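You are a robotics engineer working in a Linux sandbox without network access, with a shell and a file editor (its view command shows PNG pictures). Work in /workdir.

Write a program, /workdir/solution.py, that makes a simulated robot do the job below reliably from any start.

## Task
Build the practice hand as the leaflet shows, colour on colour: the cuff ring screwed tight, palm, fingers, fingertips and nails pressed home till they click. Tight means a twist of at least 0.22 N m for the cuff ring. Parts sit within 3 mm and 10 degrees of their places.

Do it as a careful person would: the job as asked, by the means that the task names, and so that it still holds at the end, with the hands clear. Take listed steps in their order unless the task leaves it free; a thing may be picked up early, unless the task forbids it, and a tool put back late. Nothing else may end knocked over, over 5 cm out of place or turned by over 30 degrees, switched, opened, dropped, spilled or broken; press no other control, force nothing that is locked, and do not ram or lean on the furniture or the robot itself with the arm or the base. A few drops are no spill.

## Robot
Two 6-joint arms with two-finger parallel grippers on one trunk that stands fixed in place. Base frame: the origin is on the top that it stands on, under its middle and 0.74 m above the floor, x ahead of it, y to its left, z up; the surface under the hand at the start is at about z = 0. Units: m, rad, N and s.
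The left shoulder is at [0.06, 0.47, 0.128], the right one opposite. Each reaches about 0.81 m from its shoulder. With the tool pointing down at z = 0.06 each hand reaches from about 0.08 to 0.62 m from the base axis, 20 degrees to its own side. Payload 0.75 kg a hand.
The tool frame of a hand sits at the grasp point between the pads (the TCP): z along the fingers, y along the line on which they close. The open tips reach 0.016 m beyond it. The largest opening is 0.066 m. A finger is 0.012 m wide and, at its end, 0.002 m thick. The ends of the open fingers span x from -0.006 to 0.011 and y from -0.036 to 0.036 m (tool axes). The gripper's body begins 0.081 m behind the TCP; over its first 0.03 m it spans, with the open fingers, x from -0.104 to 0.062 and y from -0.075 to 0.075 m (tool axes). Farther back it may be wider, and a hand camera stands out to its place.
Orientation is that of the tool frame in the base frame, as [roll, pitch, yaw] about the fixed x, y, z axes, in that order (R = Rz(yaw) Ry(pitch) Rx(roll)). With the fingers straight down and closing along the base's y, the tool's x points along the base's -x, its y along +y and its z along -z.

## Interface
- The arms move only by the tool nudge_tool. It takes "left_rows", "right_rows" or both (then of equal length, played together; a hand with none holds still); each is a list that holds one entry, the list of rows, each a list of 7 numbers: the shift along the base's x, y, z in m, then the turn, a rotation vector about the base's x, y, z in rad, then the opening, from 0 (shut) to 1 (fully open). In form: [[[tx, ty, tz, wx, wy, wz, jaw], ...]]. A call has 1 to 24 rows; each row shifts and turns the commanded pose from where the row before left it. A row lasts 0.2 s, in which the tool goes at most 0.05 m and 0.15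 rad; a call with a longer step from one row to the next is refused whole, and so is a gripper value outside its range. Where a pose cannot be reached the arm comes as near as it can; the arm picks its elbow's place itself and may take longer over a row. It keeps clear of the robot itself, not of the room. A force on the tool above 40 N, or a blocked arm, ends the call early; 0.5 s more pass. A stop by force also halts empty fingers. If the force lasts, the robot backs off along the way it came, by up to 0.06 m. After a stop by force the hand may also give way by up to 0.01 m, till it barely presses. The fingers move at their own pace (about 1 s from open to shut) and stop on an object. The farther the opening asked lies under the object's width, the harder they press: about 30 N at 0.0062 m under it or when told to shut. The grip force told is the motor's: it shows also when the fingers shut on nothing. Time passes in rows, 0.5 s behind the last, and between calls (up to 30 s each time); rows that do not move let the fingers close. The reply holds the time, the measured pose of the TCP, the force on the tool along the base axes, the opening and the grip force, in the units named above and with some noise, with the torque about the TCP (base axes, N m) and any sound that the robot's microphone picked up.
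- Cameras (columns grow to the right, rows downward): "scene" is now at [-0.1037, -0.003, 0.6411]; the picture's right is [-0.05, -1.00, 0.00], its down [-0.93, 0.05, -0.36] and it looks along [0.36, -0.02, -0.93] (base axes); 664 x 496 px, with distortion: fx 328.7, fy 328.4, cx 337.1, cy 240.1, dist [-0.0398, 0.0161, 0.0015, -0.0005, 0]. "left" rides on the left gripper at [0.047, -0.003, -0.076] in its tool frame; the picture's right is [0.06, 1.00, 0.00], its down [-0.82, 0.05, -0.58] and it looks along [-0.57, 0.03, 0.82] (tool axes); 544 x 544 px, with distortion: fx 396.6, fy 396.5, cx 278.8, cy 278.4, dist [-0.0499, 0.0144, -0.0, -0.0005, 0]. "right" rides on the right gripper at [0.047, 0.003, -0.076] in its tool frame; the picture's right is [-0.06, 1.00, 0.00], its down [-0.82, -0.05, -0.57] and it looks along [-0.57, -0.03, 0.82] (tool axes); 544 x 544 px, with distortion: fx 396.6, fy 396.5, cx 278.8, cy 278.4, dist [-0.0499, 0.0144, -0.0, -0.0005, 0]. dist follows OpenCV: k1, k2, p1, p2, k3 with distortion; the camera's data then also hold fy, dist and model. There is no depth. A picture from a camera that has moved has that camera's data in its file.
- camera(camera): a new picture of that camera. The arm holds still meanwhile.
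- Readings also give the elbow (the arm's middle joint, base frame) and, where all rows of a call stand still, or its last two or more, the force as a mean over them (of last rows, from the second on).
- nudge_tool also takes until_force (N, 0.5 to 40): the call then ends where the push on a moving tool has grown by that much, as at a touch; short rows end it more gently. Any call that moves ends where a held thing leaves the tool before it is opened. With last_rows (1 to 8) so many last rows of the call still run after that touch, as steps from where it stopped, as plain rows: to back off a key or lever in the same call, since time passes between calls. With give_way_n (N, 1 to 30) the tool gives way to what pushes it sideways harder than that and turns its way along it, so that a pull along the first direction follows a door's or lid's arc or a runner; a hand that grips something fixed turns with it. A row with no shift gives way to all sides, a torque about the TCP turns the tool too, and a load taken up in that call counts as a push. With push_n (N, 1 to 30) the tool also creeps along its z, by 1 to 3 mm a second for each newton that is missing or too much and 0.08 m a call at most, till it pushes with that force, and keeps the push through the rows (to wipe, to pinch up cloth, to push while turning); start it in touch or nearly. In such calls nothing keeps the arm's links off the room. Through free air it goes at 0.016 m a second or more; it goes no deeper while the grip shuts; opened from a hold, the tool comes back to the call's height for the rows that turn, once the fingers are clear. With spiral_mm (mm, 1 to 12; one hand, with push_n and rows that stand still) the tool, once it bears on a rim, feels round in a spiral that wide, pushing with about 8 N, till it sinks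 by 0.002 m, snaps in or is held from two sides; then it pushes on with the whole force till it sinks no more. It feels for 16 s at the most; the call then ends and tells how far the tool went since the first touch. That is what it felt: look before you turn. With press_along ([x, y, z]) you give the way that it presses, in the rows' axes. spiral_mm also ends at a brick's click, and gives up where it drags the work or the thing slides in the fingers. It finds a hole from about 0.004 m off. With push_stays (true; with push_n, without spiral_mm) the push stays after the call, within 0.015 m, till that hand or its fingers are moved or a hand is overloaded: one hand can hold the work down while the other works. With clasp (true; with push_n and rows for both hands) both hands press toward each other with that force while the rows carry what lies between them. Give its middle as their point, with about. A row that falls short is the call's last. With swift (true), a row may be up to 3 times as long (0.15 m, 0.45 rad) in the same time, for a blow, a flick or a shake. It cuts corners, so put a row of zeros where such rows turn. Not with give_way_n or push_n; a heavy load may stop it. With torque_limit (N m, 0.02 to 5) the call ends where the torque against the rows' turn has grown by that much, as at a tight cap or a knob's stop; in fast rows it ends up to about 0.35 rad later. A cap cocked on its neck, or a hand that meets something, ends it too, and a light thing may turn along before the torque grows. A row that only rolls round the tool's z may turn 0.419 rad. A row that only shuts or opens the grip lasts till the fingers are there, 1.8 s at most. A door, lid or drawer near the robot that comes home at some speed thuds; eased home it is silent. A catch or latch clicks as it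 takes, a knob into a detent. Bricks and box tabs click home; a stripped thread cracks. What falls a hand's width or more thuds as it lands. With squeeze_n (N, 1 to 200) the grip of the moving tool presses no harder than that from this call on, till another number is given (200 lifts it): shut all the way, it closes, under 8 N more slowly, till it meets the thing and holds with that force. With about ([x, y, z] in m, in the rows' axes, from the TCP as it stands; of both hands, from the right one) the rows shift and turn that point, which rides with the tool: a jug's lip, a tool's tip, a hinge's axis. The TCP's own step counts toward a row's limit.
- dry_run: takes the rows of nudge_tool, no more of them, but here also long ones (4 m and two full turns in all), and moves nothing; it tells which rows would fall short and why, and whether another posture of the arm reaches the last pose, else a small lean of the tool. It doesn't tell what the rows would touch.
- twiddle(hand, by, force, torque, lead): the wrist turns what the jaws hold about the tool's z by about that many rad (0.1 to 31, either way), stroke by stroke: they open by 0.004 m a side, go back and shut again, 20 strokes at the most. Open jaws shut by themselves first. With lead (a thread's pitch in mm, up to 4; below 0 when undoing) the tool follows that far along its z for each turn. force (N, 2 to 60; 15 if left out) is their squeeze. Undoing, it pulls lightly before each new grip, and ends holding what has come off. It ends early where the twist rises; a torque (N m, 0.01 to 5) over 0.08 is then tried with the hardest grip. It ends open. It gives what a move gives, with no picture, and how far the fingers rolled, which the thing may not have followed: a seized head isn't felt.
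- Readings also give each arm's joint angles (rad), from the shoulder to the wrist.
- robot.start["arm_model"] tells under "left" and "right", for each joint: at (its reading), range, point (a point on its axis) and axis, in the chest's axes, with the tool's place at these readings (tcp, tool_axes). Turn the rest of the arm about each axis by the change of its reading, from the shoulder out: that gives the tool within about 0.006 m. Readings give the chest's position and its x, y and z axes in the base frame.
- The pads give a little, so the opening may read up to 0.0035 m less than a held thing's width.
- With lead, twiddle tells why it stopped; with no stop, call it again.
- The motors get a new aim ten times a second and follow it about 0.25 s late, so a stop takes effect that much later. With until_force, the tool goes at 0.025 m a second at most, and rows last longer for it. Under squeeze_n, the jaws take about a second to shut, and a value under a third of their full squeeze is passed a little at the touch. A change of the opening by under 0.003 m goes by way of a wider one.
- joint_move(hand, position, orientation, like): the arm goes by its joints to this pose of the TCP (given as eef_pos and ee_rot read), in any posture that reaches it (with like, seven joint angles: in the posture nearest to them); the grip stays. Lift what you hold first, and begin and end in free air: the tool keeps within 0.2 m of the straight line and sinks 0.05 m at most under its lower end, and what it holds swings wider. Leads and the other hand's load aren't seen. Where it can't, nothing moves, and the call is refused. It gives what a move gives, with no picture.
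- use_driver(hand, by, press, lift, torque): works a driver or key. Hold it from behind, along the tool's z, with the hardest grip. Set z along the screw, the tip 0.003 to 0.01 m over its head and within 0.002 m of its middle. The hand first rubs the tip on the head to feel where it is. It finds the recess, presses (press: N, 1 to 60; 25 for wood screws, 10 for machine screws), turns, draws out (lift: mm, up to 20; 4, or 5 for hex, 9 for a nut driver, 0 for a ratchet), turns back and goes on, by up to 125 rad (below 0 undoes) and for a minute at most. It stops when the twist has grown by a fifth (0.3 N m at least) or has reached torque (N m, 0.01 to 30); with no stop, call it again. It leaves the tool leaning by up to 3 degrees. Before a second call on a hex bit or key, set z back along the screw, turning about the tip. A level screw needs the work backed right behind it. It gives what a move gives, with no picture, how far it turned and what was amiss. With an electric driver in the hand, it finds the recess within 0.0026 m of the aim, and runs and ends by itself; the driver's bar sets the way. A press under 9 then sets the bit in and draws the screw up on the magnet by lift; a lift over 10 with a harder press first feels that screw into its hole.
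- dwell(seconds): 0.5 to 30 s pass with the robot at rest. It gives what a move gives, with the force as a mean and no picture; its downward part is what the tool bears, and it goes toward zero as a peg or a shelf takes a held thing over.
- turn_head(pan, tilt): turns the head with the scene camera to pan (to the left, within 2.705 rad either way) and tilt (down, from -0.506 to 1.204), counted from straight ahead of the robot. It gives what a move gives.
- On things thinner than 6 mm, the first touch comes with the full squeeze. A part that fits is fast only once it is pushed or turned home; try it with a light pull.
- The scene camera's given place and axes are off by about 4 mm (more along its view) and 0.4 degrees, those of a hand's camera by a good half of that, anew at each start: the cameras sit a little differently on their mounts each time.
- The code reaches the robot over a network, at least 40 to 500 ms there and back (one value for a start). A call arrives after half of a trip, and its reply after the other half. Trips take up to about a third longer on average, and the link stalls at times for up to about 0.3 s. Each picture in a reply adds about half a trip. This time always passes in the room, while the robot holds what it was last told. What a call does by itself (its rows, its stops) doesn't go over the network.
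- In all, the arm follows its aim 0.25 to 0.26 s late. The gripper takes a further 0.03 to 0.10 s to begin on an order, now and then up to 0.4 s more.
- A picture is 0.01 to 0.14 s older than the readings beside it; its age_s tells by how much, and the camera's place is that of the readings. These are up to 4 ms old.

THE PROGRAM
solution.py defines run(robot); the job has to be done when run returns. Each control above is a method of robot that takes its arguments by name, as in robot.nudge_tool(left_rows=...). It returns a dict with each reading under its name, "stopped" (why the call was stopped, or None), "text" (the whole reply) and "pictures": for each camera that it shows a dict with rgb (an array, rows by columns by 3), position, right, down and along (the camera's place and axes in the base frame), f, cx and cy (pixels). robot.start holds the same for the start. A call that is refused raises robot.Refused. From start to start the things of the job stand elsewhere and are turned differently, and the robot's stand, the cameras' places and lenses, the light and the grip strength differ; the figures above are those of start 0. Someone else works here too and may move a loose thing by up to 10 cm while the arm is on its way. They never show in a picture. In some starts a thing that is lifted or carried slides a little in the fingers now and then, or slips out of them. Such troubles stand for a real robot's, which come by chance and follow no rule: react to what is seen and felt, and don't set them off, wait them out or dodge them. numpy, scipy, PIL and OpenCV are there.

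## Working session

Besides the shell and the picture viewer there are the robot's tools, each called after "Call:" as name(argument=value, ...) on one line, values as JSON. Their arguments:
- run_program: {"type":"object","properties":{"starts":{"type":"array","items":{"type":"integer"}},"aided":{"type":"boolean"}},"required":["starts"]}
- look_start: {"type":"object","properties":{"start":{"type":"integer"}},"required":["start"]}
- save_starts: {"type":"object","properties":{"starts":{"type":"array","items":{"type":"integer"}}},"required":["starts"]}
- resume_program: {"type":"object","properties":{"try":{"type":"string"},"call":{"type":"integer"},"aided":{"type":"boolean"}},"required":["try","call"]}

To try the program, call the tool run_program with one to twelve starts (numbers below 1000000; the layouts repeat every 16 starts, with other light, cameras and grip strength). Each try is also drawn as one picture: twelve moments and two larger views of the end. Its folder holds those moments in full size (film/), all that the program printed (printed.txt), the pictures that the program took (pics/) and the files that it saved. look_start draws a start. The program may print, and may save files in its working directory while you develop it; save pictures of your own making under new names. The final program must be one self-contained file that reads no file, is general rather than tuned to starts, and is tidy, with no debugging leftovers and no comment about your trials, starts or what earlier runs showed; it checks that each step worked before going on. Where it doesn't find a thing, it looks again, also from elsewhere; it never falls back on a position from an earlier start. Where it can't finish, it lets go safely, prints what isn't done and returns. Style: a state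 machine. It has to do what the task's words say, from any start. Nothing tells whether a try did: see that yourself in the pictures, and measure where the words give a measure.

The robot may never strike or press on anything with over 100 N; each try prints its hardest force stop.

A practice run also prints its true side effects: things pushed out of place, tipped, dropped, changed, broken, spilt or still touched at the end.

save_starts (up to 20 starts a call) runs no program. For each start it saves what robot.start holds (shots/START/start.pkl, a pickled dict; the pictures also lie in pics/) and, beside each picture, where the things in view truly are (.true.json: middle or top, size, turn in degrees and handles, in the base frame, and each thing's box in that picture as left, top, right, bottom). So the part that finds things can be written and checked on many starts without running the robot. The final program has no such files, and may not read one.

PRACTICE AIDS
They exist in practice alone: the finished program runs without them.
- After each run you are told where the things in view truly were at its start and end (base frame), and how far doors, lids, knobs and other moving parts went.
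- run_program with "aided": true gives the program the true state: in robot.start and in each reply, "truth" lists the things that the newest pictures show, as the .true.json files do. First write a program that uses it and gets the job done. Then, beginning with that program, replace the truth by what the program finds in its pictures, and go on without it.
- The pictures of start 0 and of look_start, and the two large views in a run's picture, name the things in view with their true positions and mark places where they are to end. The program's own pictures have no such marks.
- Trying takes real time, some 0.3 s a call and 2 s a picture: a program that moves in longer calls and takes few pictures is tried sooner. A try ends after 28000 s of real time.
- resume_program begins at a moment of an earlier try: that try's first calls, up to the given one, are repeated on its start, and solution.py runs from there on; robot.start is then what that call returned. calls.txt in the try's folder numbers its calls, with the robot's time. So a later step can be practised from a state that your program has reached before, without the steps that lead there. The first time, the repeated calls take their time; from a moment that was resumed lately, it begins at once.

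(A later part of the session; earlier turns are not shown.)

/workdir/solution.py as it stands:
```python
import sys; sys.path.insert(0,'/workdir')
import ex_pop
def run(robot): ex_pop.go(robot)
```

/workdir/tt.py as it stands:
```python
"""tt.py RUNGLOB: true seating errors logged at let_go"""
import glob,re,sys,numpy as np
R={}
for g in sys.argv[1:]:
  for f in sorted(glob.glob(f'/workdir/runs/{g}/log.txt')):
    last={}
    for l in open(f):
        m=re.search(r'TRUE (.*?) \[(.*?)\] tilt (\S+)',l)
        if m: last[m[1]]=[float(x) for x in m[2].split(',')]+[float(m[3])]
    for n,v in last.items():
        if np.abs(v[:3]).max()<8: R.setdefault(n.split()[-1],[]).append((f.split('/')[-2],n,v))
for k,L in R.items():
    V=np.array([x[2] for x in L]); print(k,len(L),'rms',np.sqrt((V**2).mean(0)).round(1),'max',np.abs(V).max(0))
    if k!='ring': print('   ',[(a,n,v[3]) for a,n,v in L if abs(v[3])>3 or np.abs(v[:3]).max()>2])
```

```bash
cd /workdir && cat stub.py && cp stub.py solution.py && python3 build.py /tmp/check_solution.py && ls runs | tail -5 && wc -l src/*.py
```

```text
import sys; sys.path.insert(0,'/workdir')
import dev
def run(robot): dev.drive(robot,calls=1400)
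undefined set()
unused {None, 'inspect', 'ready', 'shift_board', 'finish', 'choose', '__getitem__', 'turn_base', 'recover', 'survey'}
set only set()
attrs? set()
3329 lines; long: 0
046_start1019
046_start1020
046_start1021
046_start1022
047_start1021
    97 src/a_geo.py
   248 src/b_shape.py
   315 src/c_see.py
   313 src/d_arm.py
   248 src/e_world.py
   240 src/f_space.py
   466 src/g_plan.py
   282 src/h_find.py
    83 src/i_move.py
   256 src/j_survey.py
   472 src/k_work.py
   225 src/l_job.py
  3245 total
```

```bash
cd /workdir && cat src/l_job.py
```

```text
# ---------------------------------------------------------------- the state machine

State = Enum("State", "READY SURVEY CHOOSE TURN_BASE SCREW SHIFT_BOARD APPROACH RAKE GRASP HAND_OVER CARRY "
                      "PUT PRESS LET_GO RECOVER INSPECT FINISH END")
PATIENCE = 14           # setbacks that one step may have
HOPELESS = 90           # the cost from which a move leads nowhere


class Job:
    """Each state is a method that gives the next state. Trouble in any of them leads to RECOVER."""

    def __init__(self, robot):
        self.world = World(robot)
        self.surveyor, self.planner = Survey(self.world), Planner(self.world)
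        self.turning, self.handling = Turning(self.world, self.planner), None
        self.task, self.setbacks, self.doubted = "finding the parts", Counter(), []
        self.base_goal, self.strokes, self.screwed, self.tight = None, 0, 0.0, False
        self.suspects, self.owed, self.inspections, self.board_tries = [], 0, 2, 3

    def run(self):
        state = State.READY
        while state is not State.END:
            try:
                state = getattr(self, state.name.lower())()
            except (Trouble, self.world.robot.Refused) as trouble:
                state = self.set_back(trouble, state)

    def set_back(self, trouble, state):
        print(f"{self.task}: {trouble}")
        self.setbacks[self.task] += 1
        if isinstance(trouble, Lost):
            self.doubted.append(trouble.thing)
        if self.handling:
            self.planner.failures.append((self.handling.thing.name, self.handling.move))
        if self.setbacks[self.task] > PATIENCE + 3:
            return State.END if state is State.FINISH else State.FINISH
        return State.RECOVER

    def ready(self):
        for arm in self.world.arms:
            self.world.find_jaws(arm)
            arm.sync()
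        self.world.strangers = [(pose([0.3, 0, 0.06]), (0.25, 0.36, 0.06), 0)]
        return State.SURVEY

    def survey(self):
        self.surveyor.run(self.doubted)
        self.doubted = []
        return State.CHOOSE

    def choose(self):
        world, planner, self.handling = self.world, self.planner, None
        if not world.is_seated("ring"):
            self.screwed, self.tight = 0.0, False
        elif not self.tight:
            return State.SCREW
        self.suspects = list(filter(world.is_seated, self.suspects))
        if world.clicks_owed > self.owed and self.suspects:
            return State.PRESS
        self.owed = max(world.clicks_owed, 0)
        names = next(filter(None, ([name for name in step if not world.is_seated(name)] for step in STEPS)), None)
        if names is None:
            return State.INSPECT if self.owed and self.inspections else State.FINISH
        if names == ["wrist"] and self.base_is_amiss():
            return State.TURN_BASE
        if names == STEPS[-1] and self.board_tries:
            return State.SHIFT_BOARD
        found = [name for name in names if name in world.things]
        if not found:
            self.task = f"finding the {names[0]}"
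            self.setbacks[self.task] += 3
            return State.SURVEY if self.setbacks[self.task] < PATIENCE else State.FINISH
        options, base = [], world["base"].place
        for name in planner.order(names, base, {name: planner.fetching(name, base) for name in names})[1]:
            if name in found and all(move.cost > 12 for _, move in options):
                options.append((name, planner.move(world[name], planner.taking(world[name]))))
        name, move = min(options, key=lambda option: option[1].cost)
        self.task = f"the {name}"
        if move.cost > HOPELESS:
            self.doubted.append(world[name])
            self.setbacks[self.task] += 2
            raise Unreachable("no hand can bring it to its place")
        self.handling, self.suspects = Handling(world, world[name], move), 2 * with_bearers(name)
        return State.APPROACH

    def base_is_amiss(self):
        """Whether the base should first be turned so that the hands reach all its places well."""
        world = self.world
        if self.base_goal is None or norm((self.base_goal - world["base"].place)[:3, 3]) > 0.05:
            self.base_goal = self.planner.place_for_base()
        step = gap(self.base_goal, world["base"].place)
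        return self.strokes < 6 and (abs(step[5]) > 8 * DEG or norm(step[:3]) > 0.02)

    def turn_base(self):
        self.task, self.strokes = "the base", self.strokes + 1
        self.turning.move_base(self.base_goal)
        return State.CHOOSE

    def screw(self):
        world, self.task = self.world, "the ring"
        turned, tight = self.turning.screw(2 * np.pi)
        self.screwed += turned
        if tight and self.screwed < 1.2 * np.pi:
            self.screwed += self.turning.screw(-self.screwed - 0.5)[0]
            raise Trouble("it went on askew")
        if not tight and self.screwed > 10 * np.pi:
            self.screwed = 0.0
            raise Lost(world["ring"])
        rest = 0 if tight else max(RING_REST - PITCH * self.screwed / (2 * np.pi), 0)
        world.put("ring", shifted(seat_of("ring")[1], rest * UP), UNSCREWED, world["base"])
        if tight:
            self.tight = True
            world.put("wrist", seat_of("wrist")[1], SEATED * (2, 2, 1, 1, 1, 4), world["base"])
            self.turning.find_wrist()
        return State.CHOOSE

    def shift_board(self):
        self.task, self.board_tries = "the nail board", self.board_tries - 1
        move = self.planner.board_shift()
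        if move.cost > 12:
            self.board_tries = 0
            return State.CHOOSE
        self.handling = Handling(self.world, self.world["nail board"], move)
        if self.handling.approach():
            self.handling.draw_board()
            self.board_tries = 0
        return State.CHOOSE

    def approach(self):
        if self.handling.approach():
            return State.GRASP if self.handling.move.hold.width else State.RAKE
        self.setbacks[self.task] += 0.5
        return State.CHOOSE if self.setbacks[self.task] < PATIENCE else State.FINISH

    def rake(self):
        self.handling.rake()
        self.setbacks[self.task] += 1
        return State.SURVEY

    def grasp(self):
        self.handling.grasp()
        return self.onward() if self.handling.lift() else self.plan_anew(direct=True)

    def onward(self):
        return State.HAND_OVER if isinstance(self.handling.move.on, Arm) else State.CARRY

    def plan_anew(self, direct):
        handling = self.handling
        move = self.planner.move(handling.thing, self.planner.holding(handling.thing), direct)
        handling.move = move if move.cost < np.inf else self.planner.shedding(handling.thing, handling.move)
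        return self.onward()

    def hand_over(self):
        self.handling.hand_over(self.planner.meeting(self.handling.thing, self.handling.move))
        return self.plan_anew(direct=True)

    def carry(self):
        self.handling.carry()
        return State.PUT

    def put(self):
        if self.handling.move.on is None:
            self.handling.set_down()
        else:
            self.handling.insert()
        return State.LET_GO

    def press(self):
        """A click is missing. A part clicks only while it is held itself, so the suspects are pressed in turn."""
        thing = self.world[self.suspects.pop(0)]
        self.task, move = f"the {thing.name}", self.planner.pressing(thing)
        if move.cost > HOPELESS:
            return State.CHOOSE
        handling = self.handling = Handling(self.world, thing, move)
        handling.approach()
        handling.grasp()
        handling.lower(0)
        handling.press_home()
        return State.LET_GO

    def let_go(self):
        self.setbacks[self.task] += not self.handling.move.final
        self.handling.let_go()
        return State.CHOOSE if self.setbacks[self.task] < PATIENCE else State.FINISH

    def recover(self):
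        """Puts down what is still held, frees the hands and takes stock."""
        world, handling = self.world, self.handling
        if handling and handling.arm.held:
            if handling.still_holds() and not handling.aborted:
                if not handling.abort():
                    return State.LET_GO
                return self.plan_anew(direct=False)
            handling.abandon()
        self.handling = None
        for arm in world.arms:
            withdraw(world, arm)
        return State.SURVEY if self.setbacks[self.task] < PATIENCE else State.FINISH

    def inspect(self):
        """All is put on, but a click is missing: either something has come off, or it needs pressing."""
        self.task, self.inspections = "the last look", self.inspections - 1
        for name in STEPS[-1]:
            if not self.surveyor.confirm(self.world[name]):
                self.doubted += self.world[name].chain()
                raise Trouble("something has come off")
        self.suspects, self.owed = CLICKING[::-1], 0
        return State.CHOOSE

    def finish(self):
        undone = [name for name in PARTS if not self.world.is_seated(name)]
        undone += ["screwing the ring tight"] * (not self.tight) + ["a part has not clicked"] * (self.world.clicks_owed > 0)
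        print("Not done: " + ", ".join(undone) if undone else "The hand is built.")
        self.task = "clearing the hands"
        self.setbacks[self.task] += 2 * PATIENCE
        if self.handling and self.handling.arm.held:
            self.handling.abandon()
        for arm in self.world.arms:
            withdraw(self.world, arm)
            park(self.world, arm)
        return State.END


def run(robot):
    Job(robot).run()
```

Call:
run_program(starts=[1037,1030,1039,1031,1024,1025,1026,1027,1038,1034], aided=true)

```text
start 1037: the program ran to its end; ended at 1278 s after 909 calls; force stops 0; side effects: none; picture: runs/048_start1037/film.png
truly, at the start (base frame, m): practice hand base middle [0.224, 0.016, 0.019], turned 167.0 degrees; wrist piece middle [0.269, 0.457, 0.025], turned -34.0 degrees; cuff ring middle [-0.007, -0.17, 0.008], turned 152.0 degrees; palm piece middle [0.25, -0.321, 0.065], turned -169.0 degrees; red-banded finger middle [0.145, 0.13, 0.019], turned 134.0 degrees; red-banded fingertip middle [0.18, 0.247, 0.028], turned -180.0 degrees; red nail tip middle [0.173, -0.242, 0.03], turned -95.0 degrees; yellow-banded finger middle [0.186, 0.368, 0.035], turned 95.0 degrees; yellow-banded fingertip middle [0.001, 0.327, 0.02], turned 51.0 degrees; yellow nail tip middle [0.164, -0.338, 0.03], turned -95.0 degrees; green-banded finger middle [0.212, 0.303, 0.037], turned -73.0 degrees; green-banded fingertip middle [-0.006, 0.259, 0.022], turned -28.0 degrees; green nail tip middle [0.178, -0.195, 0.03], turned -95.0 degrees; blue-banded finger middle [0.065, 0.088, 0.026], turned -31.0 degrees; blue-banded fingertip middle [0.069, 0.037, 0.021], turned 76.0 degrees; blue nail tip middle [0.182, -0.147, 0.03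], turned -95.0 degrees
truly, at the end (base frame, m): practice hand base middle [0.225, 0.016, 0.019], turned 24.0 degrees; wrist piece middle [0.226, 0.016, 0.05], turned 24.0 degrees; cuff ring middle [0.225, 0.016, 0.026], turned 4.0 degrees; palm piece middle [0.211, 0.011, 0.117], turned 23.0 degrees; red-banded finger middle [0.163, -0.011, 0.131], turned 23.0 degrees; red-banded fingertip middle [0.16, -0.012, 0.159], turned 23.0 degrees; red nail tip middle [0.163, -0.017, 0.172], turned 24.0 degrees; yellow-banded finger middle [0.192, 0.002, 0.183], turned 23.0 degrees; yellow-banded fingertip middle [0.19, 0.001, 0.219], turned 23.0 degrees; yellow nail tip middle [0.193, -0.004, 0.234], turned 25.0 degrees; green-banded finger middle [0.216, 0.012, 0.189], turned 23.0 degrees; green-banded fingertip middle [0.215, 0.012, 0.229], turned 22.0 degrees; green nail tip middle [0.217, 0.006, 0.246], turned 21.0 degrees; blue-banded finger middle [0.239, 0.022, 0.184], turned 24.0 degrees; blue-banded fingertip middle [0.24, 0.022, 0.221], turned 24.0 degrees; blue nail tip middle [0.243, 0.017, 0.237], turned 24.0 degrees
 seated 18 owed 0 tight True {'the wrist': 0, 'the ring': 0, 'the palm': 0, 'the purple finger': 0, 'the red finger': 0, 'the blue finger': 0, 'the green finger': 0, 'the yellow finger': 0, 'the green tip': 0, 'the purple tip': 0, 'the blue tip': 1, 'the yellow tip': 0, 'the red tip': 0, 'the purple nail': 4, 'the blue nail': 0, 'the green nail': 0, 'the yellow nail': 0, 'the red nail': 0, 'clearing the hands': 28} 909 calls 2188 s

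start 1030: the program ran to its end; ended at 1081 s after 787 calls; force stops 0; side effects: none; picture: runs/048_start1030/film.png
truly, at the start (base frame, m): practice hand base middle [0.197, 0.04, 0.019], turned -90.0 degrees; wrist piece middle [0.014, 0.193, 0.025], turned -1.0 degrees; cuff ring middle [0.096, 0.151, 0.008], turned -80.0 degrees; palm piece middle [0.133, -0.238, 0.055], turned -86.0 degrees; red-banded finger middle [0.115, 0.228, 0.019], turned 162.0 degrees; red-banded fingertip middle [0.329, 0.003, 0.018], turned 134.0 degrees; red nail tip middle [0.248, -0.211, 0.03], turned -75.0 degrees; yellow-banded finger middle [0.319, 0.206, 0.035], turned 55.0 degrees; yellow-banded fingertip middle [0.306, 0.465, 0.02], turned -65.0 degrees; yellow nail tip middle [0.273, -0.304, 0.03], turned -75.0 degrees; green-banded finger middle [0.274, 0.158, 0.037], turned 179.0 degrees; green-banded fingertip middle [0.383, 0.465, 0.022], turned 41.0 degrees; green nail tip middle [0.236, -0.165, 0.03], turned -75.0 degrees; blue-banded finger middle [0.296, 0.252, 0.036], turned 39.0 degrees; blue-banded fingertip middle [0.317, 0.097, 0.021], turned -8.0 degrees; blue nail tip middle [0.224, -0.118, 0.03], turned -75.0 degrees
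truly, at the end (base frame, m): practice hand base middle [0.196, 0.045, 0.019], turned 40.0 degrees; wrist piece middle [0.196, 0.045, 0.05], turned 39.0 degrees; cuff ring middle [0.196, 0.045, 0.026], turned -141.0 degrees; palm piece middle [0.182, 0.036, 0.117], turned 38.0 degrees; red-banded finger middle [0.142, 0.003, 0.131], turned 38.0 degrees; red-banded fingertip middle [0.14, 0.001, 0.159], turned 39.0 degrees; red nail tip middle [0.144, -0.004, 0.172], turned 39.0 degrees; yellow-banded finger middle [0.167, 0.022, 0.183], turned 38.0 degrees; yellow-banded fingertip middle [0.165, 0.021, 0.219], turned 38.0 degrees; yellow nail tip middle [0.169, 0.017, 0.235], turned 39.0 degrees; green-banded finger middle [0.187, 0.038, 0.189], turned 37.0 degrees; green-banded fingertip middle [0.186, 0.038, 0.229], turned 37.0 degrees; green nail tip middle [0.19, 0.033, 0.246], turned 36.0 degrees; blue-banded finger middle [0.207, 0.053, 0.184], turned 38.0 degrees; blue-banded fingertip middle [0.208, 0.054, 0.221], turned 38.0 degrees; blue nail tip middle [0.211, 0.05, 0.237], turned 37.0 degrees
 seated 18 owed 0 tight True {'the wrist': 0, 'the ring': 0, 'the palm': 0, 'the purple finger': 0, 'the blue finger': 0, 'the yellow finger': 0, 'the green finger': 0, 'the red finger': 0, 'the purple tip': 0, 'the blue tip': 0, 'the yellow tip': 0, 'the green tip': 0, 'the red tip': 0, 'the purple nail': 0, 'the blue nail': 0, 'the green nail': 0, 'the yellow nail': 0, 'the red nail': 0, 'clearing the hands': 28} 787 calls 1937 s

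start 1039: the program ran to its end; ended at 1342 s after 809 calls; force stops 0; side effects: none; picture: runs/048_start1039/film.png
truly, at the start (base frame, m): practice hand base middle [0.203, -0.024, 0.019], turned 91.0 degrees; wrist piece middle [0.061, 0.153, 0.025], turned -155.0 degrees; cuff ring middle [0.128, -0.218, 0.008], turned 164.0 degrees; palm piece middle [0.341, -0.055, 0.055], turned 26.0 degrees; red-banded finger middle [0.143, 0.346, 0.019], turned -120.0 degrees; red-banded fingertip middle [0.328, 0.31, 0.018], turned -121.0 degrees; red nail tip middle [0.301, -0.267, 0.03], turned -82.0 degrees; yellow-banded finger middle [0.093, 0.056, 0.025], turned -6.0 degrees; yellow-banded fingertip middle [0.37, 0.386, 0.02], turned 54.0 degrees; yellow nail tip middle [0.314, -0.362, 0.03], turned -82.0 degrees; green-banded finger middle [0.132, 0.279, 0.027], turned -120.0 degrees; green-banded fingertip middle [0.206, 0.296, 0.032], turned -11.0 degrees; green nail tip middle [0.295, -0.219, 0.03], turned -82.0 degrees; blue-banded finger middle [0.363, 0.267, 0.026], turned -91.0 degrees; blue-banded fingertip middle [0.033, 0.225, 0.021], turned 28.0 degrees; blue nail tip middle [0.288, -0.172, 0.03], turned -82.0 degrees
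truly, at the end (base frame, m): practice hand base middle [0.203, -0.025, 0.019], turned -33.0 degrees; wrist piece middle [0.203, -0.025, 0.05], turned -32.0 degrees; cuff ring middle [0.203, -0.025, 0.026], turned -142.0 degrees; palm piece middle [0.19, -0.015, 0.117], turned -32.0 degrees; red-banded finger middle [0.145, 0.012, 0.131], turned -33.0 degrees; red-banded fingertip middle [0.143, 0.014, 0.159], turned -32.0 degrees; red nail tip middle [0.14, 0.008, 0.172], turned -30.0 degrees; yellow-banded finger middle [0.172, -0.005, 0.183], turned -32.0 degrees; yellow-banded fingertip middle [0.17, -0.004, 0.219], turned -32.0 degrees; yellow nail tip middle [0.167, -0.009, 0.234], turned -30.0 degrees; green-banded finger middle [0.194, -0.019, 0.189], turned -32.0 degrees; green-banded fingertip middle [0.193, -0.018, 0.229], turned -32.0 degrees; green nail tip middle [0.19, -0.023, 0.246], turned -32.0 degrees; blue-banded finger middle [0.215, -0.032, 0.184], turned -33.0 degrees; blue-banded fingertip middle [0.216, -0.033, 0.221], turned -30.0 degrees; blue nail tip middle [0.213, -0.038, 0.238], turned -30.0 degrees
 seated 18 owed 0 tight True {'the wrist': 0, 'the ring': 0, 'the palm': 0, 'the purple finger': 0, 'the blue finger': 0, 'the yellow finger': 0, 'the green finger': 0, 'the red finger': 1, 'the purple tip': 1, 'the blue tip': 0, 'the green tip': 0, 'the yellow tip': 0, 'the red tip': 0, 'the yellow nail': 0, 'the purple nail': 0, 'the blue nail': 1, 'the green nail': 0, 'the red nail': 0, 'clearing the hands': 28} 809 calls 2155 s

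start 1031: the program ran to its end; ended at 1229 s after 798 calls; force stops 0; side effects: none; picture: runs/048_start1031/film.png
truly, at the start (base frame, m): practice hand base middle [0.17, 0.015, 0.019], turned -103.0 degrees; wrist piece middle [0.089, 0.23, 0.025], turned -47.0 degrees; cuff ring middle [0.077, -0.324, 0.008], turned -176.0 degrees; palm piece middle [0.384, -0.288, 0.065], turned -103.0 degrees; red-banded finger middle [0.386, 0.089, 0.019], turned -110.0 degrees; red-banded fingertip middle [0.402, 0.192, 0.018], turned -19.0 degrees; red nail tip middle [0.301, -0.268, 0.03], turned -80.0 degrees; yellow-banded finger middle [0.088, 0.15, 0.025], turned 56.0 degrees; yellow-banded fingertip middle [0.031, -0.069, 0.02], turned 37.0 degrees; yellow nail tip middle [0.319, -0.362, 0.03], turned -80.0 degrees; green-banded finger middle [0.057, 0.335, 0.027], turned 59.0 degrees; green-banded fingertip middle [0.33, 0.106, 0.022], turned 163.0 degrees; green nail tip middle [0.293, -0.221, 0.03], turned -80.0 degrees; blue-banded finger middle [0.283, -0.02, 0.026], turned -26.0 degrees; blue-banded fingertip middle [0.37, -0.039, 0.021], turned 165.0 degrees; blue nail tip middle [0.285, -0.173, 0.03], turned -80.0 degrees
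truly, at the end (base frame, m): practice hand base middle [0.167, 0.015, 0.019], turned 30.0 degrees; wrist piece middle [0.167, 0.016, 0.05], turned 30.0 degrees; cuff ring middle [0.167, 0.015, 0.026], turned 17.0 degrees; palm piece middle [0.153, 0.009, 0.117], turned 30.0 degrees; red-banded finger middle [0.108, -0.018, 0.131], turned 29.0 degrees; red-banded fingertip middle [0.105, -0.019, 0.159], turned 30.0 degrees; red nail tip middle [0.109, -0.024, 0.172], turned 30.0 degrees; yellow-banded finger middle [0.135, -0.002, 0.183], turned 29.0 degrees; yellow-banded fingertip middle [0.133, -0.003, 0.219], turned 29.0 degrees; yellow nail tip middle [0.136, -0.008, 0.234], turned 32.0 degrees; green-banded finger middle [0.158, 0.01, 0.189], turned 29.0 degrees; green-banded fingertip middle [0.157, 0.01, 0.229], turned 29.0 degrees; green nail tip middle [0.16, 0.005, 0.246], turned 28.0 degrees; blue-banded finger middle [0.179, 0.023, 0.184], turned 29.0 degrees; blue-banded fingertip middle [0.18, 0.023, 0.221], turned 30.0 degrees; blue nail tip middle [0.183, 0.018, 0.237], turned 27.0 degrees
 seated 18 owed 0 tight True {'the wrist': 0, 'the ring': 1, 'the palm': 0, 'the red finger': 0, 'the green finger': 0, 'the purple finger': 0, 'the blue finger': 0, 'the yellow finger': 0, 'the purple tip': 0, 'the blue tip': 0, 'the yellow tip': 0, 'the green tip': 0, 'the red tip': 0, 'the purple nail': 0, 'the blue nail': 0, 'the green nail': 0, 'the yellow nail': 0, 'the red nail': 0, 'clearing the hands': 28} 798 calls 1995 s

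start 1024: the program ran to its end; ended at 1045 s after 747 calls; force stops 0; side effects: none; picture: runs/048_start1024/film.png
truly, at the start (base frame, m): practice hand base middle [0.161, -0.006, 0.019], turned 76.0 degrees; wrist piece middle [0.105, 0.125, 0.025], turned 120.0 degrees; cuff ring middle [0.31, -0.044, 0.008], turned 93.0 degrees; palm piece middle [0.065, -0.289, 0.055], turned -166.0 degrees; red-banded finger middle [0.054, 0.218, 0.019], turned 170.0 degrees; red-banded fingertip middle [0.148, 0.193, 0.018], turned -58.0 degrees; red nail tip middle [0.229, -0.234, 0.03], turned -88.0 degrees; yellow-banded finger middle [0.263, 0.134, 0.035], turned 67.0 degrees; yellow-banded fingertip middle [0.199, 0.234, 0.03], turned -155.0 degrees; yellow nail tip middle [0.232, -0.33, 0.03], turned -88.0 degrees; green-banded finger middle [0.35, 0.019, 0.027], turned 103.0 degrees; green-banded fingertip middle [0.348, 0.207, 0.022], turned 138.0 degrees; green nail tip middle [0.228, -0.186, 0.03], turned -88.0 degrees; blue-banded finger middle [0.373, 0.389, 0.026], turned 104.0 degrees; blue-banded fingertip middle [0.351, 0.058, 0.021], turned 96.0 degrees; blue nail tip middle [0.226, -0.138, 0.03], turned -88.0 degrees
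truly, at the end (base frame, m): practice hand base middle [0.159, -0.004, 0.019], turned 17.0 degrees; wrist piece middle [0.159, -0.004, 0.05], turned 17.0 degrees; cuff ring middle [0.159, -0.004, 0.026], turned -158.0 degrees; palm piece middle [0.144, -0.008, 0.117], turned 17.0 degrees; red-banded finger middle [0.094, -0.024, 0.131], turned 17.0 degrees; red-banded fingertip middle [0.091, -0.025, 0.159], turned 18.0 degrees; red nail tip middle [0.094, -0.031, 0.173], turned 19.0 degrees; yellow-banded finger middle [0.124, -0.015, 0.183], turned 17.0 degrees; yellow-banded fingertip middle [0.122, -0.015, 0.219], turned 17.0 degrees; yellow nail tip middle [0.123, -0.021, 0.234], turned 18.0 degrees; green-banded finger middle [0.149, -0.007, 0.189], turned 17.0 degrees; green-banded fingertip middle [0.148, -0.007, 0.229], turned 17.0 degrees; green nail tip middle [0.15, -0.013, 0.246], turned 17.0 degrees; blue-banded finger middle [0.173, 0.0, 0.184], turned 17.0 degrees; blue-banded fingertip middle [0.174, 0.001, 0.221], turned 16.0 degrees; blue nail tip middle [0.176, -0.005, 0.237], turned 16.0 degrees
 seated 18 owed 0 tight True {'the wrist': 0, 'the ring': 0, 'the palm': 0, 'the purple finger': 0, 'the green finger': 0, 'the blue finger': 0, 'the yellow finger': 0, 'the red finger': 0, 'the purple tip': 0, 'the yellow tip': 0, 'the green tip': 0, 'the blue tip': 0, 'the red tip': 0, 'the purple nail': 0, 'the blue nail': 0, 'the green nail': 0, 'the yellow nail': 0, 'the red nail': 0, 'clearing the hands': 28} 747 calls 1828 s

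start 1025: the program ran to its end; ended at 1143 s after 782 calls; force stops 0; side effects: none; picture: runs/048_start1025/film.png
truly, at the start (base frame, m): practice hand base middle [0.25, 0.002, 0.019], turned -44.0 degrees; wrist piece middle [0.019, 0.181, 0.025], turned 35.0 degrees; cuff ring middle [0.078, -0.312, 0.008], turned -67.0 degrees; palm piece middle [0.351, -0.262, 0.055], turned -95.0 degrees; red-banded finger middle [0.37, 0.191, 0.019], turned -16.0 degrees; red-banded fingertip middle [0.165, 0.119, 0.018], turned -79.0 degrees; red nail tip middle [0.162, -0.278, 0.03], turned -93.0 degrees; yellow-banded finger middle [0.06, 0.295, 0.025], turned 18.0 degrees; yellow-banded fingertip middle [0.365, -0.074, 0.02], turned 157.0 degrees; yellow nail tip middle [0.157, -0.374, 0.03], turned -93.0 degrees; green-banded finger middle [0.089, 0.23, 0.027], turned 77.0 degrees; green-banded fingertip middle [0.33, 0.389, 0.022], turned 131.0 degrees; green nail tip middle [0.165, -0.23, 0.03], turned -93.0 degrees; blue-banded finger middle [0.362, 0.3, 0.026], turned 88.0 degrees; blue-banded fingertip middle [0.102, 0.03, 0.021], turned 52.0 degrees; blue nail tip middle [0.168, -0.182, 0.03], turned -93.0 degrees
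truly, at the end (base frame, m): practice hand base middle [0.257, -0.002, 0.019], turned 64.0 degrees; wrist piece middle [0.257, -0.002, 0.05], turned 64.0 degrees; cuff ring middle [0.257, -0.002, 0.026], turned 107.0 degrees; palm piece middle [0.249, -0.015, 0.117], turned 64.0 degrees; red-banded finger middle [0.227, -0.063, 0.131], turned 64.0 degrees; red-banded fingertip middle [0.226, -0.065, 0.159], turned 65.0 degrees; red nail tip middle [0.232, -0.068, 0.172], turned 68.0 degrees; yellow-banded finger middle [0.241, -0.034, 0.183], turned 64.0 degrees; yellow-banded fingertip middle [0.24, -0.036, 0.219], turned 65.0 degrees; yellow nail tip middle [0.246, -0.038, 0.235], turned 65.0 degrees; green-banded finger middle [0.252, -0.011, 0.189], turned 64.0 degrees; green-banded fingertip middle [0.252, -0.012, 0.229], turned 63.0 degrees; green nail tip middle [0.257, -0.014, 0.246], turned 65.0 degrees; blue-banded finger middle [0.263, 0.011, 0.184], turned 64.0 degrees; blue-banded fingertip middle [0.264, 0.012, 0.221], turned 63.0 degrees; blue nail tip middle [0.269, 0.01, 0.237], turned 64.0 degrees
 seated 18 owed 0 tight True {'the wrist': 0, 'the ring': 0, 'the palm': 0, 'the purple finger': 0, 'the red finger': 0, 'the yellow finger': 0, 'the green finger': 0, 'the blue finger': 0, 'the red tip': 0, 'the purple tip': 0, 'the green tip': 0, 'the blue tip': 0, 'the yellow tip': 0, 'the purple nail': 0, 'the green nail': 0, 'the blue nail': 1, 'the yellow nail': 0, 'the red nail': 0, 'clearing the hands': 28} 782 calls 1959 s

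start 1026: the program ran to its end; ended at 1300 s after 873 calls; force stops 0; side effects: none; picture: runs/048_start1026/film.png
truly, at the start (base frame, m): practice hand base middle [0.128, 0.052, 0.019], turned 1.0 degrees; wrist piece middle [0.248, 0.138, 0.025], turned 176.0 degrees; cuff ring middle [0.342, 0.307, 0.008], turned -101.0 degrees; palm piece middle [0.01, 0.251, 0.055], turned 69.0 degrees; red-banded finger middle [0.231, -0.282, 0.019], turned 123.0 degrees; red-banded fingertip middle [0.262, -0.235, 0.018], turned 112.0 degrees; red nail tip middle [0.165, 0.259, 0.03], turned 87.0 degrees; yellow-banded finger middle [0.096, -0.228, 0.035], turned -65.0 degrees; yellow-banded fingertip middle [0.014, -0.135, 0.02], turned 50.0 degrees; yellow nail tip middle [0.169, 0.355, 0.03], turned 87.0 degrees; green-banded finger middle [0.029, 0.109, 0.027], turned 41.0 degrees; green-banded fingertip middle [0.169, -0.037, 0.022], turned -103.0 degrees; green nail tip middle [0.162, 0.211, 0.03], turned 87.0 degrees; blue-banded finger middle [0.266, 0.069, 0.026], turned 66.0 degrees; blue-banded fingertip middle [0.251, -0.114, 0.021], turned -71.0 degrees; blue nail tip middle [0.16, 0.164, 0.03], turned 87.0 degrees
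truly, at the end (base frame, m): practice hand base middle [0.128, 0.052, 0.019], turned 34.0 degrees; wrist piece middle [0.128, 0.052, 0.05], turned 34.0 degrees; cuff ring middle [0.128, 0.052, 0.026], turned 173.0 degrees; palm piece middle [0.115, 0.045, 0.117], turned 34.0 degrees; red-banded finger middle [0.072, 0.015, 0.131], turned 34.0 degrees; red-banded fingertip middle [0.069, 0.013, 0.159], turned 34.0 degrees; red nail tip middle [0.072, 0.007, 0.173], turned 34.0 degrees; yellow-banded finger middle [0.098, 0.032, 0.183], turned 35.0 degrees; yellow-banded fingertip middle [0.096, 0.031, 0.219], turned 35.0 degrees; yellow nail tip middle [0.1, 0.026, 0.234], turned 33.0 degrees; green-banded finger middle [0.119, 0.046, 0.189], turned 34.0 degrees; leaflet middle [-0.156, 0.036, 0.133], turned 90.0 degrees; finger board middle [0.103, -0.185, 0.009], turned 90.0 degrees; nail board middle [0.126, 0.265, 0.01], turned 88.0 degrees
 seated 18 owed 0 tight True {'the wrist': 0, 'the ring': 0, 'the palm': 0, 'the purple finger': 0, 'the red finger': 0, 'the green finger': 0, 'the blue finger': 0, 'the yellow finger': 0, 'the purple tip': 0, 'the blue tip': 0, 'the green tip': 0, 'the yellow tip': 0, 'the red tip': 0, 'the green nail': 0, 'the purple nail': 0, 'the blue nail': 0, 'the yellow nail': 0, 'the red nail': 6, 'clearing the hands': 29} 873 calls 2182 s

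start 1027: the program ran to its end; ended at 1132 s after 815 calls; force stops 0; side effects: none; picture: runs/048_start1027/film.png
truly, at the start (base frame, m): practice hand base middle [0.272, 0.008, 0.019], turned -141.0 degrees; wrist piece middle [0.145, 0.127, 0.025], turned 6.0 degrees; cuff ring middle [0.156, -0.235, 0.008], turned 127.0 degrees; palm piece middle [0.228, -0.476, 0.055], turned 117.0 degrees; red-banded finger middle [0.469, 0.326, 0.019], turned -142.0 degrees; red-banded fingertip middle [0.354, 0.22, 0.018], turned 85.0 degrees; red nail tip middle [0.229, -0.23, 0.03], turned -90.0 degrees; yellow-banded finger middle [0.018, 0.294, 0.025], turned -117.0 degrees; yellow-banded fingertip middle [-0.004, 0.186, 0.02], turned 48.0 degrees; yellow nail tip middle [0.23, -0.326, 0.03], turned -90.0 degrees; green-banded finger middle [0.339, 0.259, 0.009], turned 83.0 degrees; green-banded fingertip middle [0.105, 0.256, 0.022], turned 88.0 degrees; green nail tip middle [0.23, -0.182, 0.03], turned -90.0 degrees; blue-banded finger middle [0.362, 0.408, 0.026], turned -139.0 degrees; blue-banded fingertip middle [0.283, 0.421, 0.021], turned -31.0 degrees; blue nail tip middle [0.23, -0.134, 0.03], turned -90.0 degrees
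truly, at the end (base frame, m): practice hand base middle [0.272, 0.008, 0.019], turned -82.0 degrees; wrist piece middle [0.272, 0.007, 0.05], turned -82.0 degrees; cuff ring middle [0.272, 0.008, 0.026], turned 140.0 degrees; palm piece middle [0.271, 0.023, 0.117], turned -82.0 degrees; red-banded finger middle [0.262, 0.075, 0.131], turned -81.0 degrees; red-banded fingertip middle [0.262, 0.078, 0.159], turned -81.0 degrees; red nail tip middle [0.255, 0.077, 0.172], turned -79.0 degrees; yellow-banded finger middle [0.267, 0.043, 0.183], turned -82.0 degrees; yellow-banded fingertip middle [0.266, 0.046, 0.219], turned -81.0 degrees; yellow nail tip middle [0.261, 0.045, 0.236], turned -80.0 degrees; green-banded finger middle [0.27, 0.018, 0.189], turned -82.0 degrees; green-banded fingertip middle [0.27, 0.019, 0.229], turned -81.0 degrees; green nail tip middle [0.264, 0.018, 0.246], turned -82.0 degrees; blue-banded finger middle [0.274, -0.007, 0.184], turned -81.0 degrees; blue-banded fingertip middle [0.274, -0.008, 0.221], turned -80.0 degrees; blue nail tip middle [0.269, -0.009, 0.237], turned -78.0 degrees
 seated 18 owed 0 tight True {'the wrist': 0, 'the ring': 0, 'the palm': 0, 'the purple finger': 0, 'the blue finger': 0, 'the yellow finger': 0, 'the red finger': 0, 'the green finger': 2, 'the purple tip': 0, 'the blue tip': 0, 'the green tip': 0, 'the yellow tip': 0, 'the red tip': 0, 'the yellow nail': 0, 'the purple nail': 0, 'the blue nail': 0, 'the green nail': 0, 'the red nail': 1, 'clearing the hands': 28} 815 calls 1939 s

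start 1038: the program ran to its end; ended at 1182 s after 832 calls; force stops 0; side effects: none; picture: runs/048_start1038/film.png
truly, at the start (base frame, m): practice hand base middle [0.229, -0.015, 0.019], turned -87.0 degrees; wrist piece middle [0.017, 0.242, 0.025], turned 124.0 degrees; cuff ring middle [0.063, -0.283, 0.008], turned -13.0 degrees; palm piece middle [0.289, -0.287, 0.055], turned 49.0 degrees; red-banded finger middle [0.121, 0.047, 0.019], turned 84.0 degrees; red-banded fingertip middle [0.286, 0.156, 0.028], turned -65.0 degrees; red nail tip middle [0.156, -0.28, 0.03], turned -94.0 degrees; yellow-banded finger middle [0.179, 0.108, 0.025], turned 150.0 degrees; yellow-banded fingertip middle [0.165, 0.212, 0.008], turned 90.0 degrees; yellow nail tip middle [0.15, -0.375, 0.03], turned -94.0 degrees; green-banded finger middle [0.344, 0.092, 0.027], turned 177.0 degrees; green-banded fingertip middle [0.336, 0.432, 0.022], turned -109.0 degrees; green nail tip middle [0.16, -0.232, 0.03], turned -94.0 degrees; blue-banded finger middle [0.298, 0.078, 0.026], turned -153.0 degrees; blue-banded fingertip middle [0.058, 0.085, 0.021], turned 126.0 degrees; blue nail tip middle [0.164, -0.184, 0.03], turned -94.0 degrees
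truly, at the end (base frame, m): practice hand base middle [0.226, -0.018, 0.019], turned 47.0 degrees; wrist piece middle [0.226, -0.018, 0.05], turned 47.0 degrees; cuff ring middle [0.226, -0.018, 0.026], turned 88.0 degrees; palm piece middle [0.215, -0.028, 0.117], turned 47.0 degrees; red-banded finger middle [0.18, -0.068, 0.131], turned 47.0 degrees; red-banded fingertip middle [0.178, -0.07, 0.159], turned 43.0 degrees; red nail tip middle [0.183, -0.074, 0.172], turned 45.0 degrees; yellow-banded finger middle [0.202, -0.044, 0.183], turned 47.0 degrees; yellow-banded fingertip middle [0.2, -0.046, 0.219], turned 47.0 degrees; yellow nail tip middle [0.204, -0.05, 0.234], turned 46.0 degrees; green-banded finger middle [0.219, -0.026, 0.189], turned 47.0 degrees; green-banded fingertip middle [0.218, -0.026, 0.229], turned 47.0 degrees; green nail tip middle [0.223, -0.03, 0.246], turned 47.0 degrees; blue-banded finger middle [0.236, -0.007, 0.184], turned 47.0 degrees; blue-banded fingertip middle [0.237, -0.006, 0.221], turned 47.0 degrees; blue nail tip middle [0.241, -0.01, 0.238], turned 48.0 degrees
 seated 18 owed 0 tight True {'the wrist': 0, 'the ring': 0, 'the palm': 0, 'the purple finger': 0, 'the red finger': 0, 'the yellow finger': 0, 'the green finger': 0, 'the blue finger': 0, 'the purple tip': 0, 'the yellow tip': 3.0, 'the green tip': 0, 'the blue tip': 0, 'the red tip': 0, 'the purple nail': 0, 'the blue nail': 0, 'the green nail': 0, 'the yellow nail': 1, 'the red nail': 0, 'clearing the hands': 28} 832 calls 2032 s

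start 1034: the program ran to its end; ended at 1632 s after 1157 calls; force stops 0; side effects: none; picture: runs/048_start1034/film.png
truly, at the start (base frame, m): practice hand base middle [0.298, 0.005, 0.019], turned 52.0 degrees; wrist piece middle [0.101, 0.191, 0.025], turned -48.0 degrees; cuff ring middle [0.027, -0.16, 0.008], turned 116.0 degrees; palm piece middle [0.367, -0.291, 0.013], turned -108.0 degrees; red-banded finger middle [0.339, 0.416, 0.019], turned 73.0 degrees; red-banded fingertip middle [0.419, 0.253, 0.018], turned 0.0 degrees; red nail tip middle [0.187, -0.256, 0.03], turned -90.0 degrees; yellow-banded finger middle [0.13, 0.056, 0.025], turned -77.0 degrees; yellow-banded fingertip middle [0.189, 0.379, 0.02], turned 87.0 degrees; yellow nail tip middle [0.188, -0.352, 0.03], turned -90.0 degrees; green-banded finger middle [0.112, 0.299, 0.027], turned -157.0 degrees; green-banded fingertip middle [0.335, 0.163, 0.022], turned 112.0 degrees; green nail tip middle [0.187, -0.208, 0.03], turned -90.0 degrees; blue-banded finger middle [0.111, -0.05, 0.026], turned 151.0 degrees; blue-banded fingertip middle [0.16, 0.01, 0.021], turned -170.0 degrees; blue nail tip middle [0.187, -0.16, 0.03], turned -90.0 degrees
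truly, at the end (base frame, m): practice hand base middle [0.297, 0.005, 0.019], turned 22.0 degrees; wrist piece middle [0.297, 0.005, 0.05], turned 21.0 degrees; cuff ring middle [0.297, 0.005, 0.026], turned -105.0 degrees; palm piece middle [0.282, 0.0, 0.117], turned 21.0 degrees; red-banded finger middle [0.234, -0.02, 0.131], turned 21.0 degrees; red-banded fingertip middle [0.231, -0.021, 0.159], turned 22.0 degrees; red nail tip middle [0.234, -0.027, 0.172], turned 21.0 degrees; yellow-banded finger middle [0.264, -0.008, 0.183], turned 21.0 degrees; yellow-banded fingertip middle [0.262, -0.009, 0.219], turned 20.0 degrees; yellow nail tip middle [0.264, -0.014, 0.234], turned 19.0 degrees; green-banded finger middle [0.287, 0.001, 0.189], turned 22.0 degrees; green-banded fingertip middle [0.287, 0.001, 0.229], turned 22.0 degrees; green nail tip middle [0.289, -0.005, 0.246], turned 21.0 degrees; blue-banded finger middle [0.311, 0.01, 0.184], turned 22.0 degrees; blue-banded fingertip middle [0.312, 0.01, 0.221], turned 22.0 degrees; blue nail tip middle [0.314, 0.005, 0.237], turned 22.0 degrees
 seated 18 owed 0 tight True {'the wrist': 0, 'the ring': 0, 'the palm': 3, 'the purple finger': 2, 'the blue finger': 0, 'the green finger': 0, 'the yellow finger': 0, 'the red finger': 0, 'the purple tip': 0, 'the green tip': 0, 'the blue tip': 0, 'the yellow tip': 0, 'the red tip': 0, 'the purple nail': 0, 'the blue nail': 5, 'the green nail': 0, 'the yellow nail': 0, 'the red nail': 0, 'clearing the hands': 28} 1157 calls 2601 s
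```

```bash
cd /workdir && python3 tt.py '048*' 2>&1 | tail -40; for d in runs/048_*; do echo == $d; grep -v "^ " $d/printed.txt | cut -c1-200 | head -30; done
```

```text
wrist 10 rms [0.3 0.3 0.  0.4 0. ] max [1. 1. 0. 1. 0.]
    []
ring 10 rms [  0.3   0.3   4.  101.9   0. ] max [  1.   1.   4. 164.   0.]
palm 10 rms [1.  1.5 0.  0.8 0. ] max [2. 2. 0. 2. 0.]
    []
finger 40 rms [1.  0.7 0.  0.9 0. ] max [2. 2. 0. 2. 0.]
    []
tip 40 rms [1.1 0.8 1.  1.4 0. ] max [2. 2. 1. 5. 0.]
    [('048_start1038', 'red tip', -5.0)]
nail 40 rms [1.  1.  0.9 1.9 1.2] max [2. 3. 1. 4. 3.]
    [('048_start1025', 'red nail', 4.0), ('048_start1027', 'blue nail', 4.0), ('048_start1030', 'red nail', -1.0)]
== runs/048_start1024
== runs/048_start1025
== runs/048_start1026
== runs/048_start1027
== runs/048_start1030
== runs/048_start1031
== runs/048_start1034
== runs/048_start1037
== runs/048_start1038
== runs/048_start1039
```

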